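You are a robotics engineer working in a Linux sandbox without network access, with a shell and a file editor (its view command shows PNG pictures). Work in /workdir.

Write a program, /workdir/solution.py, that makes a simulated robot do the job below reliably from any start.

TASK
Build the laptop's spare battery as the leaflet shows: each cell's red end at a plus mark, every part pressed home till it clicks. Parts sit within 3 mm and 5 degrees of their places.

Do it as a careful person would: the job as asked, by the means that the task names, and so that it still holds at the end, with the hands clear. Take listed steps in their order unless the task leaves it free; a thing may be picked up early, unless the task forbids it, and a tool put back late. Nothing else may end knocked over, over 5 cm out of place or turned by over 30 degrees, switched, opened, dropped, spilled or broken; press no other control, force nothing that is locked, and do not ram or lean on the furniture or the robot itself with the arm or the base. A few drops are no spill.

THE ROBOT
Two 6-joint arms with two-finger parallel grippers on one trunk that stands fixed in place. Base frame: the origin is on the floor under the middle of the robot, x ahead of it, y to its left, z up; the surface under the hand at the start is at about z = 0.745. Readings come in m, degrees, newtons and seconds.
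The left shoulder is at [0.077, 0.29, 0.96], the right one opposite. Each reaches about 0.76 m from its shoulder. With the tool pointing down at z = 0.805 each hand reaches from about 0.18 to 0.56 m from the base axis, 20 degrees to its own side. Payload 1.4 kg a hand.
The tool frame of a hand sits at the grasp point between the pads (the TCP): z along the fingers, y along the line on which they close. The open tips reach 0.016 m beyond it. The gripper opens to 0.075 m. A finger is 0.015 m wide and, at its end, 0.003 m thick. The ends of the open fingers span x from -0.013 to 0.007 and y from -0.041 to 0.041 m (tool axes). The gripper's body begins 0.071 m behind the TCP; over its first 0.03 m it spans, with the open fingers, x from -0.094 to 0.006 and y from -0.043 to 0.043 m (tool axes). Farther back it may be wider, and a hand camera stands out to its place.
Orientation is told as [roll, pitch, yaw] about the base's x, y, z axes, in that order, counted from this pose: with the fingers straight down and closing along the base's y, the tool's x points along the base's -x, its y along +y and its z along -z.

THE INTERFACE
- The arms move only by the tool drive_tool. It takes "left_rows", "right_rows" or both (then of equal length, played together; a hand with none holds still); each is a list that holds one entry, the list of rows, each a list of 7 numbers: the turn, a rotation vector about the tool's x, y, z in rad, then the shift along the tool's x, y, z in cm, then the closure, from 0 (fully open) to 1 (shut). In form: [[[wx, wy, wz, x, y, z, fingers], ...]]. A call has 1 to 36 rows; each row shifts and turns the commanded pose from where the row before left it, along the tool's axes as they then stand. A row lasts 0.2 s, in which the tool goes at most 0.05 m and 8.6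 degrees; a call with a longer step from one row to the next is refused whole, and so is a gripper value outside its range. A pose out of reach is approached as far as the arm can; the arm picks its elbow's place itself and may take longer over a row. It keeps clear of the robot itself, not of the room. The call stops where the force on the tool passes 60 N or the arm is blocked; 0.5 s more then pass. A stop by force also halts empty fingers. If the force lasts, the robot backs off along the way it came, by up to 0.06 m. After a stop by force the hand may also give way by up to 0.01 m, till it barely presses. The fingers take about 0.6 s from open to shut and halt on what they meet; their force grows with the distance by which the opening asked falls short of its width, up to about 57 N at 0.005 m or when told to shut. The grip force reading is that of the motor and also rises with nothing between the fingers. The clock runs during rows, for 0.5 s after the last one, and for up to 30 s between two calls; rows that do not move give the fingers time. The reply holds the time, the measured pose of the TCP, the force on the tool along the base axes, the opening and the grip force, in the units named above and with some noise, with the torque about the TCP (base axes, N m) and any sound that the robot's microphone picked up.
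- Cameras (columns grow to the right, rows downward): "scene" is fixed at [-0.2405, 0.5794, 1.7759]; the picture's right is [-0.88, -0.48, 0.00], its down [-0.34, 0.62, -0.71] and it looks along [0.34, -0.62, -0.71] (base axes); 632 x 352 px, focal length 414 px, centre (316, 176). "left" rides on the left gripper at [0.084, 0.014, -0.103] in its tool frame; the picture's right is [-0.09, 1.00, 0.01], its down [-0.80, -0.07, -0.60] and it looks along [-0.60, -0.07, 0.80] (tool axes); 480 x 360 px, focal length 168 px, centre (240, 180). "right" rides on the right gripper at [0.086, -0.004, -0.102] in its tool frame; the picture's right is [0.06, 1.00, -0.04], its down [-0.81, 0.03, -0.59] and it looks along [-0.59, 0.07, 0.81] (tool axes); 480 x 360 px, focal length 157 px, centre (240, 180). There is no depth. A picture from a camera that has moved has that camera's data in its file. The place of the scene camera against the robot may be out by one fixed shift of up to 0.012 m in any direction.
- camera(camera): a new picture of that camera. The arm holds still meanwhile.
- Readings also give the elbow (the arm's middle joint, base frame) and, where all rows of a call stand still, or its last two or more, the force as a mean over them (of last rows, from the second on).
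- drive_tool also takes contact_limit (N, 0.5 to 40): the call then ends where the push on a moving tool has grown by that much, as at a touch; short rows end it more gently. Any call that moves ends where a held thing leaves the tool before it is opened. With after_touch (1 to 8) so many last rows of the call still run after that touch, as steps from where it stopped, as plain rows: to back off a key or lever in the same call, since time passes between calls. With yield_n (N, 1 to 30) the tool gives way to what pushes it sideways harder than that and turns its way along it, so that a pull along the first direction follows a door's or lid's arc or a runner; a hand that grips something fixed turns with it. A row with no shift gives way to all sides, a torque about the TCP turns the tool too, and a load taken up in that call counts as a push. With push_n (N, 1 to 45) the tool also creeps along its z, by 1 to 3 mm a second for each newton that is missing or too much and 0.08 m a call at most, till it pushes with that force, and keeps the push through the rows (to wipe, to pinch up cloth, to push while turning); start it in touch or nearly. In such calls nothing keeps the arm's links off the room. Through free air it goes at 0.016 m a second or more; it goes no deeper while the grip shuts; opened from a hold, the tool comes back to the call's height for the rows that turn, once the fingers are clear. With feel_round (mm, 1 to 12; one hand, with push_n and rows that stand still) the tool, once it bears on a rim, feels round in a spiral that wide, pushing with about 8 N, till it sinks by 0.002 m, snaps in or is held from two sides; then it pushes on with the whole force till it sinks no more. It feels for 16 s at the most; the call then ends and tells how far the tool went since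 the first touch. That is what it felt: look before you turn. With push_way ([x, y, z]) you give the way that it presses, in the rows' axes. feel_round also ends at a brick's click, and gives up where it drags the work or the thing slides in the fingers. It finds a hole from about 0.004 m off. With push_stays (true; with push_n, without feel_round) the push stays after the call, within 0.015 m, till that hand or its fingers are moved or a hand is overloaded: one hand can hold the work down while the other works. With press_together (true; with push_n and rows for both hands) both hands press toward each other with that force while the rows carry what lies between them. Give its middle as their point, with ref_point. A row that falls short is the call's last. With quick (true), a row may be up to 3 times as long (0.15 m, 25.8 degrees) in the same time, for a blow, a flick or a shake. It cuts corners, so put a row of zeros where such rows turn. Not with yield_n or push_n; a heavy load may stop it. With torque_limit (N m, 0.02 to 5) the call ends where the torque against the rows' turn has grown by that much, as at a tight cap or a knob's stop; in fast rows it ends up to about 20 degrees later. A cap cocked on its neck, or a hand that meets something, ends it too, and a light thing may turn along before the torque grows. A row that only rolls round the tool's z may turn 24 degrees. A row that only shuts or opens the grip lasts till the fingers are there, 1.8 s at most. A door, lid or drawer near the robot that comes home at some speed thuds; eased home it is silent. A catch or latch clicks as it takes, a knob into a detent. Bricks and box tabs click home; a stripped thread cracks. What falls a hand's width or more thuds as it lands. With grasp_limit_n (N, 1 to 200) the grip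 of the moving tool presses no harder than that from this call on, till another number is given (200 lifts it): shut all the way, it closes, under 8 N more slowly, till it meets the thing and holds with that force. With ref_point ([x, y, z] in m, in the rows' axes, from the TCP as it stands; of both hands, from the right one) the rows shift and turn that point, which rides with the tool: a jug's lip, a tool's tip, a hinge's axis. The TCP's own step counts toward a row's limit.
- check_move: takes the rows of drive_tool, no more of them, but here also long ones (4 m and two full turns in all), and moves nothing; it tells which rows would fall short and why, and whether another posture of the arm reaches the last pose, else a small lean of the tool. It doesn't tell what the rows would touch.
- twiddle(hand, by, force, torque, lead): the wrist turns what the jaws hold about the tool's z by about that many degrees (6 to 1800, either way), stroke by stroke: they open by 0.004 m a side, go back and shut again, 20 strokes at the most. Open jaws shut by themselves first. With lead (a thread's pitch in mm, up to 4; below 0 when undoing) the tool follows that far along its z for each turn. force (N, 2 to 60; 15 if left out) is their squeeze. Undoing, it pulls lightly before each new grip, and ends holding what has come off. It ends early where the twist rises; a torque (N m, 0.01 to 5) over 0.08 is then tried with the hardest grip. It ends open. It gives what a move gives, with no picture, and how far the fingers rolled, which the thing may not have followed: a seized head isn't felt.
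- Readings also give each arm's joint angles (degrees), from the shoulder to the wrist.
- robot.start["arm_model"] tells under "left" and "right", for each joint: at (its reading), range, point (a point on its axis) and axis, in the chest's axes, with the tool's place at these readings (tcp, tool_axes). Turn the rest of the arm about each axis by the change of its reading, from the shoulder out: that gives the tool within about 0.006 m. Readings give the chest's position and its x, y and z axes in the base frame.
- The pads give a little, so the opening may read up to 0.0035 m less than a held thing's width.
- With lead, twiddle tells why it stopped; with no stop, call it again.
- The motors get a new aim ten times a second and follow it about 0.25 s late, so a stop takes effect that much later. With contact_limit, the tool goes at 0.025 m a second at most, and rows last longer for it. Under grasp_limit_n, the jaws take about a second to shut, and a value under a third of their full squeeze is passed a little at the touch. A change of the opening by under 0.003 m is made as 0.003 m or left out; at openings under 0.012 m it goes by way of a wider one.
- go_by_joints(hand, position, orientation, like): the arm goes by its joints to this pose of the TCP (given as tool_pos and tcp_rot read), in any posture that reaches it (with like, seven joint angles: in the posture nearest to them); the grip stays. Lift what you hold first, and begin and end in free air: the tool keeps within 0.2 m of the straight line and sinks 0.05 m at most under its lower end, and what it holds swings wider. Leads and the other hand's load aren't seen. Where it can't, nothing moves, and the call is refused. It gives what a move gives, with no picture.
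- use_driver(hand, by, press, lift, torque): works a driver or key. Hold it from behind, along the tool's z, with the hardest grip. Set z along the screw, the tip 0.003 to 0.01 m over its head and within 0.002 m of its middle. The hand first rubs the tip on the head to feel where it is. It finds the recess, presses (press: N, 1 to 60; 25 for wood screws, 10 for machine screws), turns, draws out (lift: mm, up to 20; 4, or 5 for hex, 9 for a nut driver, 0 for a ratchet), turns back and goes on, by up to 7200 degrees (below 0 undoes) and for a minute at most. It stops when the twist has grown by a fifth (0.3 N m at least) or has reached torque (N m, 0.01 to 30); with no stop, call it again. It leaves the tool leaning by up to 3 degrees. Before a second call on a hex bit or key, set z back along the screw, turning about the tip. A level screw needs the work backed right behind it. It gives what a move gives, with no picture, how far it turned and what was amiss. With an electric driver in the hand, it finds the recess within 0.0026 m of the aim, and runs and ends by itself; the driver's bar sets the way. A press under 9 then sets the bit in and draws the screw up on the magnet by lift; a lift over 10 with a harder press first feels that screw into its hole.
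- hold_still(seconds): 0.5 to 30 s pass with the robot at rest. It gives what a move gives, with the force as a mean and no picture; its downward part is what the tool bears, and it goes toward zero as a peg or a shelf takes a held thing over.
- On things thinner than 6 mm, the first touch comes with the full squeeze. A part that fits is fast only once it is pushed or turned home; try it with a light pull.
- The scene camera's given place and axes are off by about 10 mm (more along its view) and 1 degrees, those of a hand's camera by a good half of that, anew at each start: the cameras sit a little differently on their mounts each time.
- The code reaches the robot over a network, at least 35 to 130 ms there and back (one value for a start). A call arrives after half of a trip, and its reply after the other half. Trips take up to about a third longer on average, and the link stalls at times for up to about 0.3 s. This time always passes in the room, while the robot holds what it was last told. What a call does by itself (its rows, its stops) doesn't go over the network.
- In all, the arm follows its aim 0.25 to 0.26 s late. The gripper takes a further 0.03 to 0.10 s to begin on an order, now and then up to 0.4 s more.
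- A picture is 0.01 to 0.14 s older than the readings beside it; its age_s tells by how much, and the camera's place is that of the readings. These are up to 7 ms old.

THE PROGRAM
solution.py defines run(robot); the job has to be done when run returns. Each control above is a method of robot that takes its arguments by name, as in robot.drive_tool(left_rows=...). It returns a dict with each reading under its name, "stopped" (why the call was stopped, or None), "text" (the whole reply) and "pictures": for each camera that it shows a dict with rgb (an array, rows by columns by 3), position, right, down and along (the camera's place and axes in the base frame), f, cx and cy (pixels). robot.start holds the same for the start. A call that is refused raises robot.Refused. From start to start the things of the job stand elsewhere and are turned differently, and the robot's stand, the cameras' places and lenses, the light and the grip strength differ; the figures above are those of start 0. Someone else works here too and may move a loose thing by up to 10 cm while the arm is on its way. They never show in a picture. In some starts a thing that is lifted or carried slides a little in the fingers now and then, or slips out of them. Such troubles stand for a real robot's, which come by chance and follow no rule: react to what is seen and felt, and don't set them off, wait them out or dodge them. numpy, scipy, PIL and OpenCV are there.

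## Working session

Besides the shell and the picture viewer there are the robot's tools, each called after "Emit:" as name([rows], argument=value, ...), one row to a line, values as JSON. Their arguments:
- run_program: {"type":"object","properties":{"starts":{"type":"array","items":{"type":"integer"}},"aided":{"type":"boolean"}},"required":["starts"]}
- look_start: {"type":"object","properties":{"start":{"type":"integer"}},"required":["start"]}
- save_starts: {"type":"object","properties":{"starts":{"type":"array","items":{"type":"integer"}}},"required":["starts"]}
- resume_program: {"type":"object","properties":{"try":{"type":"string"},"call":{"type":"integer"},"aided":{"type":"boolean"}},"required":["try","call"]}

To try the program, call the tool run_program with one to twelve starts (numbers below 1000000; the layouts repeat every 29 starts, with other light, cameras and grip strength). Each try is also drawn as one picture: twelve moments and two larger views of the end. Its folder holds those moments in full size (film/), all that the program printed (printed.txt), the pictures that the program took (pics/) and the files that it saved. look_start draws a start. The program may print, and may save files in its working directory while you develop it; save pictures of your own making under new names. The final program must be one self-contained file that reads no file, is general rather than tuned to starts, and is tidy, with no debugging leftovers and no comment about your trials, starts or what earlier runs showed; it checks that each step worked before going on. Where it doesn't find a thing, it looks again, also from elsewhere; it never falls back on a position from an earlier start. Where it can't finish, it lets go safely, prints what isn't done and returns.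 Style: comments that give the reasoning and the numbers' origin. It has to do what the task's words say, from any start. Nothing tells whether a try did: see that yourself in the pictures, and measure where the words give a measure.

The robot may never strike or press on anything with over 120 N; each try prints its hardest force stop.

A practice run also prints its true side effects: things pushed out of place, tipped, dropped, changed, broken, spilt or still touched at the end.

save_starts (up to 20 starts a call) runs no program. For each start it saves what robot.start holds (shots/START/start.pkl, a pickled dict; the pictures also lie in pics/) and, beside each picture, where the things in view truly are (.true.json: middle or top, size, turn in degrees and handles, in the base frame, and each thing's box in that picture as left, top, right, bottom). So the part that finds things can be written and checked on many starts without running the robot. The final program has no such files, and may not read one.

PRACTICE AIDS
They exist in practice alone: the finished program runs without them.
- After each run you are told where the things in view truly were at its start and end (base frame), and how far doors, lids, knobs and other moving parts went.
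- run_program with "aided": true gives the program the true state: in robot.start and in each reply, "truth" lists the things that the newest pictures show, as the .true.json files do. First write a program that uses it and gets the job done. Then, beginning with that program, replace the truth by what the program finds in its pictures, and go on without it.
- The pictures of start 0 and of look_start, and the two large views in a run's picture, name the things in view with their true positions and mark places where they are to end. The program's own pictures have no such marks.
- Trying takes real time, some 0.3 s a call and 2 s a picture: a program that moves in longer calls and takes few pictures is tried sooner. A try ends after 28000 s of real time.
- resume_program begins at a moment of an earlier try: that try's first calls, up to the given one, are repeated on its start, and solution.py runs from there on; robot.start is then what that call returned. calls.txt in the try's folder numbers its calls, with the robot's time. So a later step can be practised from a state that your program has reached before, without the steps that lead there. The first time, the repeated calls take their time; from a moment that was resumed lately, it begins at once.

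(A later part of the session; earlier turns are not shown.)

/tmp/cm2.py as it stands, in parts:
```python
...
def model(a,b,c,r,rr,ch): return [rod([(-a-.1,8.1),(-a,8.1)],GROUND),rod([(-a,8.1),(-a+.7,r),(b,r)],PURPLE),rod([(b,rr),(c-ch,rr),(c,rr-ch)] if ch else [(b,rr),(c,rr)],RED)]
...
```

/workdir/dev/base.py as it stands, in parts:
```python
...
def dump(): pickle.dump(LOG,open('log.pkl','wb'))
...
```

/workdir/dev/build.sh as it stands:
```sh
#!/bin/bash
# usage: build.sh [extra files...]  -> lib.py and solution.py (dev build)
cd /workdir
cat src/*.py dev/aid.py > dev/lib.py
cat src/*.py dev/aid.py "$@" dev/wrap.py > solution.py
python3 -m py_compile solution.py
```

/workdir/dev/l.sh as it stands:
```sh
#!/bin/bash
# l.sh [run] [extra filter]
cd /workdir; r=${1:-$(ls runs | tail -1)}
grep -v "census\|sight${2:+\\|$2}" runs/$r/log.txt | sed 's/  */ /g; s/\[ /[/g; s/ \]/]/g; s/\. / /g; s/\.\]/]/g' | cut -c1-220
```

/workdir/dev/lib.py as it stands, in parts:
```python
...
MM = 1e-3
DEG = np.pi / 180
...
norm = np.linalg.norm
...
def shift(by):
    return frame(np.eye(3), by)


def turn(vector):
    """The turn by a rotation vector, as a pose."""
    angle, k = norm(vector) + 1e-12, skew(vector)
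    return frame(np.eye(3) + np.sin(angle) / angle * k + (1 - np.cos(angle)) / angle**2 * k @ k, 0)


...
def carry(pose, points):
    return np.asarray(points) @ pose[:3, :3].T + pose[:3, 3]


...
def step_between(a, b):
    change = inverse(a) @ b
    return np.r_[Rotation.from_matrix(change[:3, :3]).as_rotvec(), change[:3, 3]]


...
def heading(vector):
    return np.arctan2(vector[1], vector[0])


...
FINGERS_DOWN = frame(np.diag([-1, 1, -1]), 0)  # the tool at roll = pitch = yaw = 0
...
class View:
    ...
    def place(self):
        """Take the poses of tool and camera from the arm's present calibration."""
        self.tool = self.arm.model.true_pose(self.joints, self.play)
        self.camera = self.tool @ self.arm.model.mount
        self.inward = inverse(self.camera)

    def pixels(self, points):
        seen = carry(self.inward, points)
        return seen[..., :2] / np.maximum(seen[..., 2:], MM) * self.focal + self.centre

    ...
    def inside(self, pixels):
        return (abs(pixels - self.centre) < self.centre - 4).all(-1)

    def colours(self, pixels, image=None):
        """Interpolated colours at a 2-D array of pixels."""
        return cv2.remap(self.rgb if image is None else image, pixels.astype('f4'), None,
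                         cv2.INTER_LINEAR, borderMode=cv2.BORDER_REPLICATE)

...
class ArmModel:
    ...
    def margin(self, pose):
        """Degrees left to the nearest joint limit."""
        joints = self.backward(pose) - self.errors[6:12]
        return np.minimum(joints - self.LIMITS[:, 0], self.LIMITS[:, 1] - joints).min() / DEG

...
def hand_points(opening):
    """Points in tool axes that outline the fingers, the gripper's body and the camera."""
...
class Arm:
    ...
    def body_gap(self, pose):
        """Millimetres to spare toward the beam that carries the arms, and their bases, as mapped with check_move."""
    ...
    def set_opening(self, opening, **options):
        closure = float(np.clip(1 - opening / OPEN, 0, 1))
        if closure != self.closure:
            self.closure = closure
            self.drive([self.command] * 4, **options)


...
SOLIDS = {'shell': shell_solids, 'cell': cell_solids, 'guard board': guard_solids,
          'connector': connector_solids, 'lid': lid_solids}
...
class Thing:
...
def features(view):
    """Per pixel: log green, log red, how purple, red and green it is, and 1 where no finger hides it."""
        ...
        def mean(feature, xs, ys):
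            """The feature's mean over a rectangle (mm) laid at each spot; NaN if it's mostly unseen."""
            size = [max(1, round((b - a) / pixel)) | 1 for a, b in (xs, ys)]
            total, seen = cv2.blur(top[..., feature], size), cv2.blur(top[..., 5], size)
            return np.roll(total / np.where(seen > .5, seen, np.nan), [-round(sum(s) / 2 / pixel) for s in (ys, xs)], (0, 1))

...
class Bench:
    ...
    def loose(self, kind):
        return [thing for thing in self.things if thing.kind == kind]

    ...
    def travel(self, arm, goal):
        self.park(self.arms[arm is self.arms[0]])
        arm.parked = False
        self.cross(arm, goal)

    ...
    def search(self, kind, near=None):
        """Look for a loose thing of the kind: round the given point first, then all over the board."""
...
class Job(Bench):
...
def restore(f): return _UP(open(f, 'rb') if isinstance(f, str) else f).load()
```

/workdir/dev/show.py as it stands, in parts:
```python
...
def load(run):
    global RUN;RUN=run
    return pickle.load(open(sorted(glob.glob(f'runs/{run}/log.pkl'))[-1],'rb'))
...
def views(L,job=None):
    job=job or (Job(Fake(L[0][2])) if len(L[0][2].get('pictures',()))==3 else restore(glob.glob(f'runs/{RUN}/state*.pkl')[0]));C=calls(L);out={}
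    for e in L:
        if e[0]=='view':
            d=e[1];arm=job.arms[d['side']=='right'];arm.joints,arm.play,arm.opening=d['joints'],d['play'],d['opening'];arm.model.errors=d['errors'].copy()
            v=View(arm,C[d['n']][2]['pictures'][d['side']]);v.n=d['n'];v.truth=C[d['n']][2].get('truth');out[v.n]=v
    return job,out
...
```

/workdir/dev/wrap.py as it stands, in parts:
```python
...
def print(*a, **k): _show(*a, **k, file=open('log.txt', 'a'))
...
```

```bash
cd /workdir && cat > dev/x7.py <<'E'
def experiment(robot):
    job = Job(robot); arm = job.arms[1]; out = []
    job.travel(arm, shift([.32, -.3, .86]) @ FINGERS_DOWN)
    for opening, count in ((.032, 450), (.075, 40)):
        arm.set_opening(opening); R = np.random.default_rng(0); n = 0
        while n < count:
            p = R.uniform((.2, -.52, .775), (.2, -.05, .86))
            pose = shift(p) @ turn((heading(p - arm.model.base) + R.uniform(-115, 115) * DEG) * Z) @ turn(R.uniform(-1, 1, 3) * (20, 35, 0) * DEG) @ FINGERS_DOWN
            pose[0, 3] = .34
            while arm.body_gap(pose) > 22 and pose[0, 3] > .15: pose[0, 3] -= .002
            if arm.model.margin(pose) < 4 or arm.model.margin(shift(-.05 * X) @ pose) < 0: continue
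            poses = [arm.command] + [shift(-.002 * k * X) @ pose for k in range(28)]
            rows = [[*(step_between(a, b) * (1, 1, 1, 100, 100, 100)).tolist(), arm.closure] for a, b in zip(poses, poses[1:])]
            r = robot.r.check_move(right_rows=[rows]); out.append((opening, pose, r['text'])); n += 1
    pickle.dump(out, open('chk.pkl', 'wb'))
E
dev/build.sh dev/x7.py
```

```text
(no output)
```

Emit:
run_program(starts=[7], aided=true)

```text
start 7: the program ran to its end; ended at 87 s after 494 calls; force stops 0; side effects: none; picture: runs/034_start7/film.png
truly, at the start (base frame, m): battery cell middle [0.263, 0.19, 0.768], turned -92.0 degrees; battery cell middle [0.323, 0.188, 0.768], turned 88.0 degrees; battery cell middle [0.429, 0.243, 0.768], turned 43.0 degrees; battery cell middle [0.28, 0.067, 0.768], turned -104.0 degrees; battery cell middle [0.32, 0.103, 0.768], turned 88.0 degrees; battery cell middle [0.465, 0.11, 0.768], turned 45.0 degrees; battery connector middle [0.228, -0.38, 0.767], turned 125.0 degrees; battery lid middle [0.384, -0.425, 0.769], turned -9.0 degrees; battery shell middle [0.369, -0.113, 0.768], turned -92.0 degrees; teal battery work board middle [0.329, -0.112, 0.756], turned -92.0 degrees; battery leaflet middle [0.668, -0.218, 0.881], turned -83.0 degrees; hinge pack middle [0.525, -0.38, 0.63], turned -47.0 degrees; socket pack middle [0.584, -0.318, 0.631], turned -44.0 degrees
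truly, at the end (base frame, m): battery cell middle [0.263, 0.19, 0.768], turned -92.0 degrees; battery cell middle [0.323, 0.188, 0.768], turned 88.0 degrees; battery cell middle [0.429, 0.243, 0.768], turned 43.0 degrees; battery cell middle [0.28, 0.067, 0.768], turned -104.0 degrees; battery cell middle [0.32, 0.103, 0.768], turned 88.0 degrees; battery cell middle [0.465, 0.11, 0.768], turned 45.0 degrees; battery connector middle [0.228, -0.38, 0.767], turned 125.0 degrees; battery lid middle [0.384, -0.425, 0.769], turned -9.0 degrees; battery shell middle [0.369, -0.113, 0.768], turned -92.0 degrees; teal battery work board middle [0.329, -0.112, 0.756], turned -92.0 degrees; hinge pack middle [0.525, -0.38, 0.63], turned -47.0 degrees; battery leaflet middle [0.668, -0.218, 0.881], turned -83.0 degrees; socket pack middle [0.584, -0.318, 0.631], turned -44.0 degrees; parcel tray middle [0.584, -0.318, 0.624], turned -44.0 degrees; water bottle middle [-0.114, 0.564, 0.96], turned 31.0 degrees
```

```bash
cd /workdir; python3 - <<'E'
from dev.show import *
import re
D=pickle.load(open('runs/034_start7/chk.pkl','rb'))
print(D[0][2][:400]);print(D[1][2][:300])
def first(t):
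    m=re.search(r'rows? (\d+)',t);return int(m.group(1)) if m else 29
print([first(d[2]) for d in D[:40]]);print([first(d[2]) for d in D[450:]])
E
```

```text
right hand would fall short: row 20, 21, 22, 23, 24, 25, 26, 27, 28 (row 20: the arm would meet the robot's body; short by 0.003 m and 0.0 degrees; no clear posture reaches the last pose from here; it does with the tool turned by [21.0, 16.0, 14.0] degrees about the base axes)
every row is in reach
[20, 29, 29, 28, 29, 28, 29, 22, 29, 29, 27, 22, 22, 21, 29, 29, 29, 27, 26, 27, 29, 29, 29, 25, 29, 29, 29, 29, 22, 29, 29, 18, 29, 29, 22, 23, 24, 29, 22, 29]
[20, 17, 29, 19, 29, 17, 18, 13, 29, 18, 25, 13, 14, 19, 20, 29, 19, 17, 19, 18, 29, 29, 29, 18, 29, 29, 13, 29, 15, 29, 22, 16, 25, 29, 10, 14, 18, 29, 12, 29]
```

```bash
cd /workdir && cat > /tmp/b.py <<'E'
from dev.show import *
import re
D=pickle.load(open('runs/034_start7/chk.pkl','rb'))
def first(t):
    m=re.search(r'rows? (\d+)',t);return int(m.group(1)) if m and 'body' in t else None
rows=[];free=[]
for o,p,t in D:
    f=first(t)
    if f is None and 'every' not in t: continue
    pose=shift(-.002*((f or 30)-3.5)*X)@p;P=hand_points(o);q=carry(pose,P);q[:,1]=abs(q[:,1])
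    b=norm(np.maximum(q-(.13,.44,.86),0),axis=1);c=norm(q[:,:2]-(.06,.3),axis=1)
    (rows if f else free).append((round(b.min()*1e3),o,(P[b.argmin()]*1e3).round(),(q[b.argmin()]*1e3).round(),round(c.min()*1e3),(P[c.argmin()]*1e3).round(),round(q[c.argmin(),2]*1e3),(-pose[0,:3]).round(2)))
rows.sort(key=lambda r:-r[0]);print(len(rows),np.percentile([r[0] for r in rows],[0,10,25,50,75,90,100]))
for r in rows[:22]: print(*r)
print('free',np.percentile([r[0] for r in free],[0,10,25,50]),np.percentile([r[4] for r in free],[0,10,25,50]))
E
python3 - < /tmp/b.py
```

```text
190 [ 9. 22. 30. 34. 36. 40. 51.]
51 0.075 [-94.  45. -71.] [178.  97. 878.] 189 [  7.  60. -50.] 838 [-0.45  0.89 -0.1 ]
48 0.032 [-32.  16. -22.] [178. 161. 855.] 141 [  6.  45. -71.] 883 [-0.39  0.89  0.23]
48 0.075 [-94.  45. -71.] [178. 166. 820.] 163 [  7.  60. -50.] 842 [-0.5   0.86 -0.09]
46 0.032 [-8. 16. 13.] [176. 137. 787.] 187 [  6.  45. -71.] 857 [-0.52  0.69  0.51]
46 0.032 [ -4. -16.  16.] [176. 347. 787.] 123 [  4. -18.  16.] 785 [-0.33 -0.85  0.41]
46 0.032 [-16.  16.   4.] [176. 114. 816.] 195 [  6.  45. -71.] 877 [-0.54  0.71  0.45]
46 0.075 [-94.  45. -71.] [175. 139. 866.] 197 [-44.  45. -71.] 857 [-0.7   0.71 -0.08]
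45 0.075 [-94.  45. -71.] [170. 211. 881.] 141 [-94.  45. -71.] 881 [-0.6   0.77 -0.24]
44 0.032 [-16.  16.   4.] [174.  58. 831.] 248 [  6.  45. -71.] 889 [-0.74  0.48  0.48]
44 0.032 [-94.  45. -71.] [145.  45. 902.] 231 [  60.   35. -125.] 871 [-0.54  0.81  0.24]
44 0.075 [-94.  45. -71.] [168.   9. 882.] 240 [  7.  60. -50.] 865 [-0.46  0.89 -0.02]
44 0.075 [-94.  45. -71.] [174. 153. 864.] 186 [-94.  45. -71.] 864 [-0.73  0.58 -0.38]
43 0.032 [-94.  45. -71.] [126. 147. 903.] 154 [-44.  45. -71.] 897 [-0.68  0.73  0.05]
43 0.032 [-44. -45. -71.] [155. 430. 895.] 145 [  6. -45. -71.] 885 [-0.44 -0.87  0.2 ]
43 0.032 [-94. -15. -71.] [152.  17. 897.] 234 [-44.  45. -71.] 903 [-0.86  0.44  0.27]
43 0.075 [-94.  45. -71.] [173.  73. 863.] 215 [  7.  60. -50.] 901 [-0.51  0.77 -0.39]
42 0.032 [-41. -16. -36.] [169. 445. 875.] 135 [  6. -45. -71.] 910 [-0.42 -0.91 -0.07]
41 0.075 [-32.  38. -22.] [171. 120. 865.] 188 [-94.  45. -71.] 935 [-0.8   0.52  0.32]
40 0.032 [-32.  16. -22.] [168. 103. 871.] 183 [-94.  45. -71.] 935 [-0.8   0.52  0.32]
40 0.032 [-32.  16. -22.] [168.  55. 871.] 170 [ 115.   35. -125.] 932 [-0.42  0.91 -0.03]
40 0.032 [-94. -45. -71.] [144. 442. 898.] 121 [  4. -18.  16.] 825 [-0.29 -0.92  0.25]
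40 0.032 [-94.  15. -71.] [136.  95. 900.] 183 [-44.  45. -71.] 902 [-0.84  0.54  0.08]
free [ 0. 12. 16. 29.] [ 58.    67.    82.75 111.5 ]
```

```bash
cd /workdir && for r in 033_start3 033_start11 032_start0; do echo "## $r"; dev/l.sh $r "  z \| watch\| held\|identify\| grip" | awk '/===== guard/{f=1} f' | grep -v "push [12]2" | sed 's/TRUE //; s/ sh [0-9]* / sh /' | cut -c1-110; done
```

```text
## 033_start3
===== guard board call 504 t 0
PLAN guard board 0.96 17.38 right [-1 0 0] -0.44 0 True
PLAN guard board 2.79 6.93 right [0 -1 0] -22.8 0 False
 over [-1 -1 0] [5 -11.9 0 1.2 2.9 10.4] [-0.5 1.9 9.9] yaw -1 tilt 14 sh 1
 dip 5.43 [1.7 1.8 7.3] [-1.5 0 1.7] [0.6 0.9 7.9] yaw -1 tilt 14 sh 1
 drawn [-2.3 -1.7 5.1] [-1.2 -2.8 0.8] [-1.3 -1.2 4.9] yaw -1 tilt 14 sh 1
 low [-3.4 -1.7 5] [4.1 1 3.9] [-2.3 -1.2 4.9] yaw -1 tilt 15 sh 1
 level [-0.1 -0.3 0 -4.8 -2.2 1.5] [0.7 -0.7 4.9] [-0.4 -0.1 2.9] yaw -1 tilt 1 sh 1
 [573] ['heard: snap']
 push 32 [-0.5 -0.2 28.2] [-0.4 -0.1 1.9] yaw -1 tilt 1 sh 1
===== connector call 580 t 0
PLAN connector 5.78 21.23 right [0 -1 0] 34.38 0 True
PLAN connector 1.11 5.02 right [0 -1 0] -10.84 0 False
 over [-1 -1 0] [10 -0.4 0 3.2 0.9 13.2] [3.7 0.1 17.6] yaw 0 tilt 10 sh 1
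 dip 6.63 [3.2 1.6 6.2] [-0.8 0.8 0.4] [3.7 0.1 10.6] yaw 0 tilt 10 sh 1
 drawn [-1.5 -1.5 6.5] [-0.7 -0.9 0.4] [0.8 -2.1 10.6] yaw 0 tilt 11 sh 1
 low [-2.8 -1.6 6] [1 -0.9 2.4] [-1.2 -2.2 10.6] yaw 0 tilt 11 sh 1
 level [-0.2 -0.2 -0.1 -4.4 -1.1 5] [0.7 0.1 7.2] [-0.3 -0.1 11.6] yaw -1 tilt 0 sh 1
 push 32 [-0.5 0.3 30] [-0.3 -0.1 6.6] yaw -1 tilt 1 sh 1
 push 42 [-1.1 -0.1 39.7] [-0.3 -0.1 4.6] yaw -1 tilt 2 sh 1
 push 52 [-2 0.8 48.9] [-0.3 -0.1 4.6] yaw -1 tilt 2 sh 1
 lies connector [0 -3.6 -0.3 1 0 3.8] [-0.3 -0.1 4.6] yaw 0 tilt 3 sh 1
 touch 0.0 [0.4 0.3 0 0.3 -1.2 -0.6] [0.7 -0.1 4.6] yaw 0 tilt 3 sh 1
 [683] ['heard: snap']
===== lid call 688 t 0
PLAN lid 2.94 14.32 right [0 1 0] -10.0 0 True
PLAN lid 0.66 5.5 left [0 -1 0] 0.0 0 False
 over [1 -1 0] [-4 -1.2 -0.2 -3.2 3.6 10.7] [-2.1 1.9 11.9] yaw 0 tilt 4 sh 1
 dip 5.98 [-3.2 4.2 5.6] [4.6 -2.9 0.6] [-1.2 2.9 6.9] yaw 0 tilt 4 sh 1
 drawn [0.8 0.1 6.2] [3.2 -1.3 -1.3] [0 -0 7.9] yaw 0 tilt 3 sh 1
 low [2.4 0.2 0.7] [2.8 -0.9 1.6] [1 0.1 2.9] yaw 0 tilt 3 sh 2
 level [-0.5 -0.1 0.1 0.8 -0.4 -0.9] [0.1 0.3 2.5] [0.1 -1 1.9] yaw 0 tilt 1 sh 1
 push 32 [1 0.4 27.3] [-0.9 -1.1 1.9] yaw 0 tilt 1 sh 1
 [762] ['heard: snap']
 push 42 [1.8 -0.8 41] [0 -0 1.9] yaw 0 tilt 1 sh 1
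The battery is built: every part has clicked home.
cpu 89 call 768 t 1013
## 033_start11
===== guard board call 597 t 0
PLAN guard board 1.64 7.02 right [0 -1 0] -12.1 0 False
 over [-1 -1 0] [5.1 -12.1 0 1.4 2.7 10.6] [2.5 3.6 12.9] yaw 0 tilt 15 sh 0
 dip 5.42 [1.8 3.6 4.6] [0.4 0 1.3] [2.5 4.6 7.9] yaw 0 tilt 15 sh 0
 drawn [-2.4 -2.3 3.7] [-0.6 -1.7 0.5] [-0.4 -0.4 5.9] yaw 0 tilt 15 sh 0
 low [-2.8 -2.5 3.2] [-0.5 -3.2 2.8] [-0.4 -0.4 6.9] yaw 0 tilt 15 sh 0
 level [-0.2 -0.4 0.1 -3 -1.9 -0.7] [-1.6 -1.3 4.4] [0.5 0.6 2.9] yaw 1 tilt 3 sh 0
 push 32 [-1.8 -1.1 29.4] [0.5 0.6 1.9] yaw 0 tilt 3 sh 0
 push 42 [-3.3 -3.2 40] [0.5 0.6 0.9] yaw 0 tilt 4 sh 0
 push 52 [-5.7 -3.5 49.8] [0.5 0.6 0.9] yaw 0 tilt 3 sh 0
 lies guard board [0.7 -0.3 0.2 1.3 -0.5 1.6] [0.5 0.6 0.9] yaw 0 tilt 0 sh 0
 touch 0.0 [-0.3 0.3 0.1 -0.1 0.8 -2.3] [0.5 1.6 1.9] yaw 0 tilt 1 sh 0
 [659] ['heard: snap']
 push 32 [-2.8 -1.1 32.1] [0.5 1.6 0.9] yaw 0 tilt 1 sh 0
===== connector call 664 t 0
PLAN connector 5.36 19.9 right [0 1 0] -32.44 0 True
PLAN connector 0.5 4.27 right [0 -1 0] 1.29 0 False
 over [-1 -1 0] [10 -0.2 0 3.3 1.1 13.8] [1 2.9 12.7] yaw 1 tilt 8 sh 0
 dip 6.67 [2.9 1.6 9] [-0.9 0.7 4.7] [0 1.9 8.7] yaw 1 tilt 9 sh 0
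 drawn [1.2 -1.5 8.3] [-0.5 -3 2] [0 1.9 8.7] yaw 0 tilt 9 sh 0
 low [0.7 -3.1 6.9] [-0.2 -4.2 4.4] [0.1 -1.1 7.7] yaw 0 tilt 9 sh 0
 [746] ['heard: snap']
 level [-0.7 -0.4 0 0.6 -0.8 1.5] [-1.6 -1 2.7] [0 -0.1 1.7] yaw 0 tilt 3 sh 0
===== lid call 752 t 0
PLAN lid 2.47 6.5 right [0 -1 0] -20.13 0 False
 over [1 1 0] [3.9 -1 0.1 -2.3 -3.5 13.6] [-0.9 -4 16] yaw 0 tilt 2 sh 0
 dip 5.97 [-2.5 -3.7 5.4] [-1.2 -0.3 -0.5] [-0.9 -4 8] yaw 0 tilt 2 sh 0
 drawn [0 2 4.5] [4.4 3.4 -0.8] [0 0 8] yaw 1 tilt 2 sh 0
 low [0.8 1.9 3.5] [-3.4 -1.8 1.5] [1 0 8] yaw 1 tilt 2 sh 0
 level [-0.9 -0.5 -0.2 0.9 -0.1 0.5] [-1.2 0.3 3.6] [-0 1 2] yaw 0 tilt 3 sh 3
 [794] ['heard: snap']
 push 32 [-3.9 -1.7 28.8] [0 0 1] yaw 0 tilt 4 sh 3
The battery is built: every part has clicked home.
cpu 87 call 800 t 1057
## 032_start0
===== guard board call 454 t 0
PLAN guard board 1.56 6.93 right [0 1 0] 10.1 0 False
 over [-1 1 0] [-4.8 -12.1 0 2 -1.6 11.5] [2.5 -3 11.7] yaw 0 tilt 12 sh 0
 dip 5.43 [1 -1 5.8] [0.9 0.6 2.7] [1.3 -1.1 6.7] yaw 0 tilt 11 sh 1
 drawn [-2.2 2 4.8] [-0.7 -1.9 2.7] [-0.8 0.8 4.7] yaw 0 tilt 12 sh 1
 low [-2.6 2.1 3.6] [-0.8 -2.2 5.5] [-1.8 0.7 4.7] yaw 0 tilt 12 sh 1
 level [-0.3 -0.3 -0.3 -2 0.7 -1] [-0.5 0.2 5.2] [0.2 0.9 0.7] yaw 0 tilt 1 sh 5
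 push 32 [-2.5 0.3 28.5] [0.2 0.9 0.7] yaw 0 tilt 2 sh 4
 [510] ['heard: snap']
 push 42 [-4.7 -1.6 40.3] [0.3 -0.1 -0.3] yaw 0 tilt 4 sh 4
===== connector call 516 t 0
PLAN connector 5.62 18.66 right [0 -1 0] 33.15 0 True
PLAN connector 0.78 2.63 right [0 -1 0] 1.28 0 False
TROUBLE 574 the shell is not where it was
PLAN connector 0.67 2.66 right [0 -1 0] 0.0 0 False
 over [-1 1 0] [-10.2 -0.2 0 3.7 -1.2 13.6] [4.8 -2.3 13.5] yaw 1 tilt 7 sh 4
 dip 6.54 [3 -1.5 6] [-1.6 -1.1 1.9] [4.7 -1.3 6.5] yaw 1 tilt 7 sh 4
 drawn [-0.5 2.5 5.1] [-1 -0.8 1.6] [1.4 0.3 6.5] yaw 0 tilt 8 sh 3
 low [-1 2.5 4.5] [-3.4 -3 5.5] [1.4 0.3 6.5] yaw 0 tilt 8 sh 4
 level [-0.1 -0.5 0.6 -1.1 1.2 2.7] [-2.2 0 5] [1.5 -0.7 4.5] yaw 1 tilt 3 sh 4
 push 32 [-2.2 0.2 28.4] [1.4 0.3 0.5] yaw 1 tilt 3 sh 4
 push 42 [-2.3 -0.2 39.6] [0.4 0.3 0.5] yaw 1 tilt 3 sh 4
 push 52 [-5.3 -1.4 48.8] [0.4 0.3 0.5] yaw 1 tilt 3 sh 4
 lies connector [-0.6 -1.9 0.2 2 0.1 3.3] [0.5 -0.7 1.5] yaw 0 tilt 4 sh 4
 touch 0.0 [-0.1 0.1 0 0.2 -0.1 -0.3] [0.5 -0.7 1.5] yaw 0 tilt 4 sh 4
 [654] ['heard: snap']
 push 32 [-1.7 -1.6 28.6] [-0.5 -0.8 -1.5] yaw 1 tilt 3 sh 4
===== lid call 659 t 0
PLAN lid 0.79 2.37 right [0 -1 0] -0.16 0 False
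 over [-1 -1 0] [-4.1 1.3 0.2 3.4 3.9 13.1] [2.9 2.2 14.6] yaw 0 tilt 2 sh 4
 dip 5.99 [2.2 4.7 7.5] [0.2 -0.4 1.8] [2.9 2.2 8.6] yaw 0 tilt 2 sh 1
 drawn [-1 -0.8 3.8] [-0.6 -3.6 0.2] [0 0 4.6] yaw 0 tilt 1 sh 1
 low [-1.7 -0.7 1.5] [1 0.4 4.3] [0.1 -1 3.6] yaw 0 tilt 1 sh 1
 level [-0.4 0.5 0 -1.8 -1 0.1] [-0.5 -1.4 4.6] [-1 -0.1 2.6] yaw 0 tilt 3 sh 3
 [705] ['heard: snap']
cpu 85 call 711 t 973
```

```bash
cd /workdir && grep "census [0-9]* cell" runs/033_start9/log.txt | awk '$4>.6' | sed 's/  */ /g' | cut -c1-70 | tail -22; dev/l.sh 033_start3 | awk '/===== cell call 388/{f=1} f' | head -22 | cut -c1-130; RAW=1 python3 -m dev.show 033_start3 388-415 1.5 120,60,360,270
```

```text
 census 27 cell 0.94 0.89 [340.5 178.4 762.1]
 census 27 cell 0.82 0.0 [340.7 177.1 763.5]
 census 27 cell 0.96 0.89 [322.3 253.1 766.4]
 census 27 cell 0.71 0.0 [322.1 255.1 764.7]
 census 27 cell 0.96 0.87 [378.3 252.1 764.9]
 census 27 cell 0.79 0.01 [378.1 250.2 766.2]
 census 27 cell 0.99 0.85 [491.4 98.5 762.6]
 census 27 cell 0.75 0.0 [491.4 99.2 764.8]
 census 29 cell 0.92 0.88 [378.1 252.8 764.2]
 census 29 cell 0.7 0.0 [378.1 251.2 765.5]
 census 29 cell 0.99 0.92 [373.7 165.9 763.5]
 census 29 cell 0.73 0.02 [373.9 165. 766.7]
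 census 29 cell 0.99 0.93 [340.4 178.5 762.9]
 census 29 cell 0.74 0.01 [341.1 177.6 765.2]
 census 31 cell 0.74 0.86 [377.3 251.1 764.5]
 census 31 cell 0.72 -0.01 [375.8 249.5 767.1]
 census 31 cell 0.75 0.84 [321. 252.9 765.8]
 census 31 cell 0.66 0.0 [321.3 254.2 764.8]
 census 31 cell 0.99 0.88 [340.6 177. 763.9]
 census 31 cell 0.85 -0.01 [340.2 176.2 765.5]
 census 467 cell 1.0 0.85 [481.8 252.5 762.7]
 census 467 cell 0.77 0.02 [481. 253.3 762.6]
===== cell call 388 t 0
PLAN cell 2.63 8.5 left [0 1 0] -19.98 0 False
 watch 391 cell 0.87 0.36 [0 0.4 0 1.7 2.7 -1]
 watch 394 cell 0.8 0.27 [0 0.6 0 -1.4 -0.5 0.5]
 z 8.5
 grip 16.8 17.77 [-0.2 0 0.2 2.4 -0.3 3.2]
 held 403 0.61 0.62 False [0 -0.3 0 -0.7 0 -0.3] [0 -0.3 0 -0.9 0 -0.2]
 held 407 0.46 0.48 False [0 0.1 0.1 0 0.1 0] [0 0.7 0 0.2 0.1 -0.4]
 watch 407 shell 0.63 0.69 [0.1 0 0.2 0.5 -0.8 0.1]
 held 410 0.22 0.3 False [0 0 0 0 0 -0.1] [0 -11.6 0.5 -4.6 -0.2 -3]
TROUBLE 410 the cell is not seen in the fingers
PLAN cell 0.96 8.34 right [0 -1 0] -10.0 0 False
 watch 426 cell 0.9 0.86 [0 0 0.4 1.9 -0.3 -0.1]
 watch 429 cell 0.88 0.82 [0 -0.2 -0.1 0.6 0.1 -0.1]
 z 8.92
 grip 16.6 17.77 [-0.1 -0.3 -0.2 -2.3 0.6 0.4]
 held 437 0.84 0.95 True [0 -1.4 -0.4 -0.3 -0.2 0.3] [-0.1 -2.2 -0.7 1.2 0 1.6]
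 held 441 0.91 0.87 False [-0.1 -0.3 0 0.7 0.1 0.5] [-0.1 -1.4 0 1.9 0.2 1.2]
 watch 441 shell 0.86 0.69 [-0.2 0.2 -0.1 -0.2 0.3 -0.2]
 held 444 0.84 0.82 False [-0.1 -0.2 -0.1 0.3 0 0.2] [-0.1 -2.4 -0.1 0.6 0 -0.6]
 watch 444 shell 0.86 0.72 [-0.2 0.1 0 -0.4 -0.2 -0.7]
 over [-1 0 0] [10 -6.9 0.4 1.9 0.4 22.1] TRUE [-1.4 -1.2 21.3] yaw 1 tilt 5 sh 766 1
```

View /workdir/v/a.png

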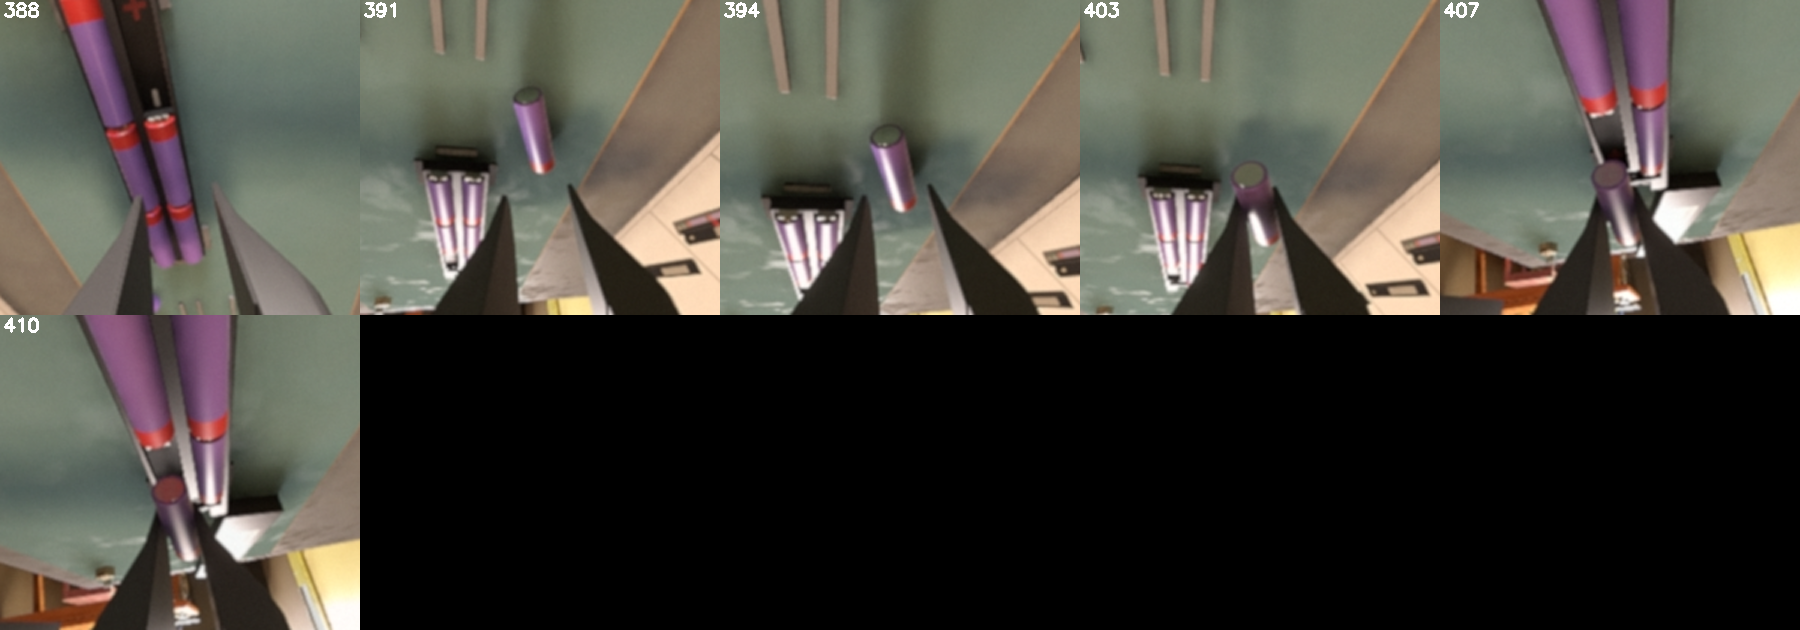

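```bash
cd /workdir && grep "census 4[3-6][0-9] cell" runs/033_start9/log.txt | sed 's/  */ /g' | cut -c1-70 | head; RAW=1 python3 -m dev.show 033_start9 27,29,433-445,467 1 0,0,480,270
```

```text
 census 437 cell 0 0.0 [421.2 -33.9 761.9]
 census 437 cell 0 0.0 [421.2 -33.9 761.9]
 census 454 cell 0 0.0 [424.9 -1.6 761.9]
 census 454 cell 0 0.0 [424.9 -1.6 761.9]
 census 467 cell 1.0 0.85 [481.8 252.5 762.7]
 census 467 cell 0.77 0.02 [481. 253.3 762.6]
```

View /workdir/v/a.png

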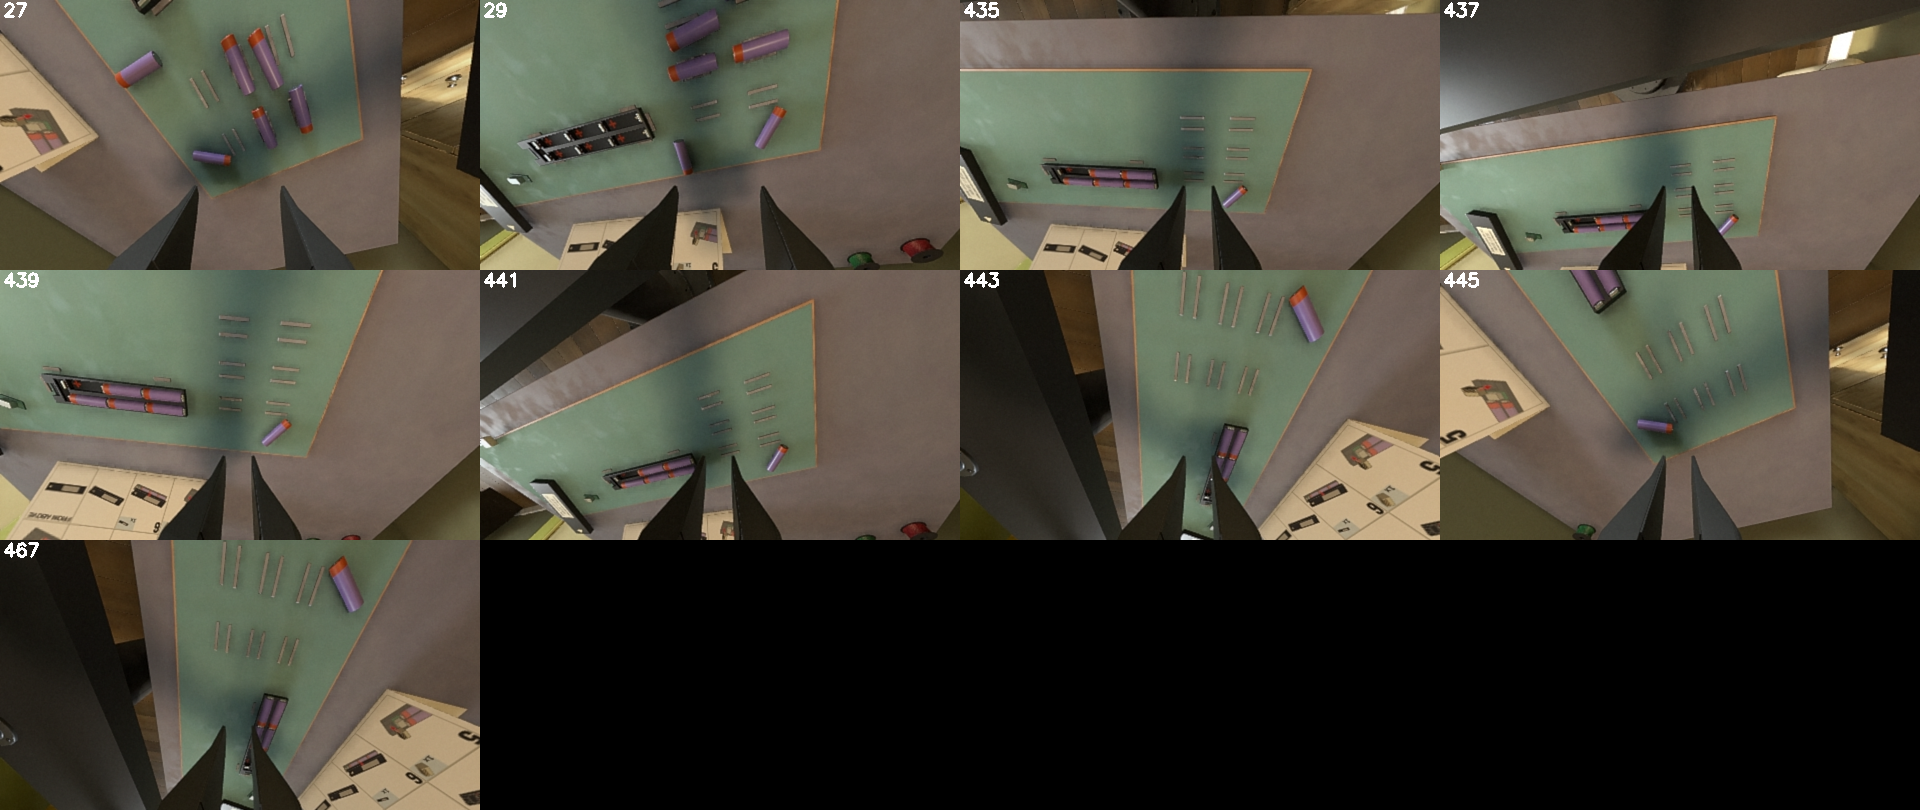

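```bash
cd /workdir && cat > /tmp/s.py <<'E'
from dev.show import *
import dev.lib as lib
for run in ['033_start%d'%s for s in (2,3,5,6,7,8,9,11)]+['032_start0','032_start4']:
    L=load(run);job,V=views(L);j=restore(sorted(glob.glob(f'runs/{run}/state*.pkl'),key=lambda f:int(f.split('state')[1][:-4]))[0])
    P=[];R=[];G=[]
    cells=[t.pose for t in j.loose('cell')]
    if run=='033_start9': cells=[[e[1] for e in L if e[0]=='fit' and e[1]['n']==467][0]['pose']]
    for n,v in V.items():
        if not 20<n<36 or v.arm.side!='left': continue
        v.arm.model.errors=j.arms[0].model.errors;v.place();f=features(v)
        for c in cells:
            px=v.pixels(carry(c,np.array([[(x,y,0) for x in range(-25,15,5)] for y in (-4,0,4)])*MM))
            if v.inside(px).all() and v.colours(px,f[...,5].copy()).min()>0: P.append(v.colours(px,f[...,2].copy()).mean());R.append(v.colours(v.pixels(carry(c,[[(.028,0,0)]])),f[...,3].copy()).mean())
        G.append(np.percentile(f[:200,:,2],90))
    print(run,len(j.loose('cell')),[k for k in SOLIDS if not j.loose(k)],np.percentile(P,[5,50,95]),np.percentile(R,[5,50]),np.max(G))
E
dev/build.sh; python3 - < /tmp/s.py
```

```text
033_start2 6 ['guard board'] [0.84 1.   1.  ] [0.91 1.  ] 0.0
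033_start3 6 [] [0.85 0.97 1.  ] [0. 1.] 0.0
033_start5 6 [] [0.92 1.   1.  ] [0.94 1.  ] 0.0
033_start6 7 [] [0.68 0.92 1.  ] [0.08 0.95] 0.0
033_start7 6 [] [0.75 0.87 1.  ] [0.54 1.  ] 0.0
033_start8 6 [] [0.79 1.   1.  ] [0.33 1.  ] 0.0
033_start9 5 [] [0.4  0.47 0.54] [0.7  0.75] 0.0
033_start11 6 [] [0.8  0.93 1.  ] [0.68 1.  ] 0.0
032_start0 6 ['guard board', 'connector'] [0.79 0.97 1.  ] [0.   0.97] 0.0
032_start4 6 ['guard board', 'connector'] [0.86 0.99 1.  ] [0.63 1.  ] 0.0
```

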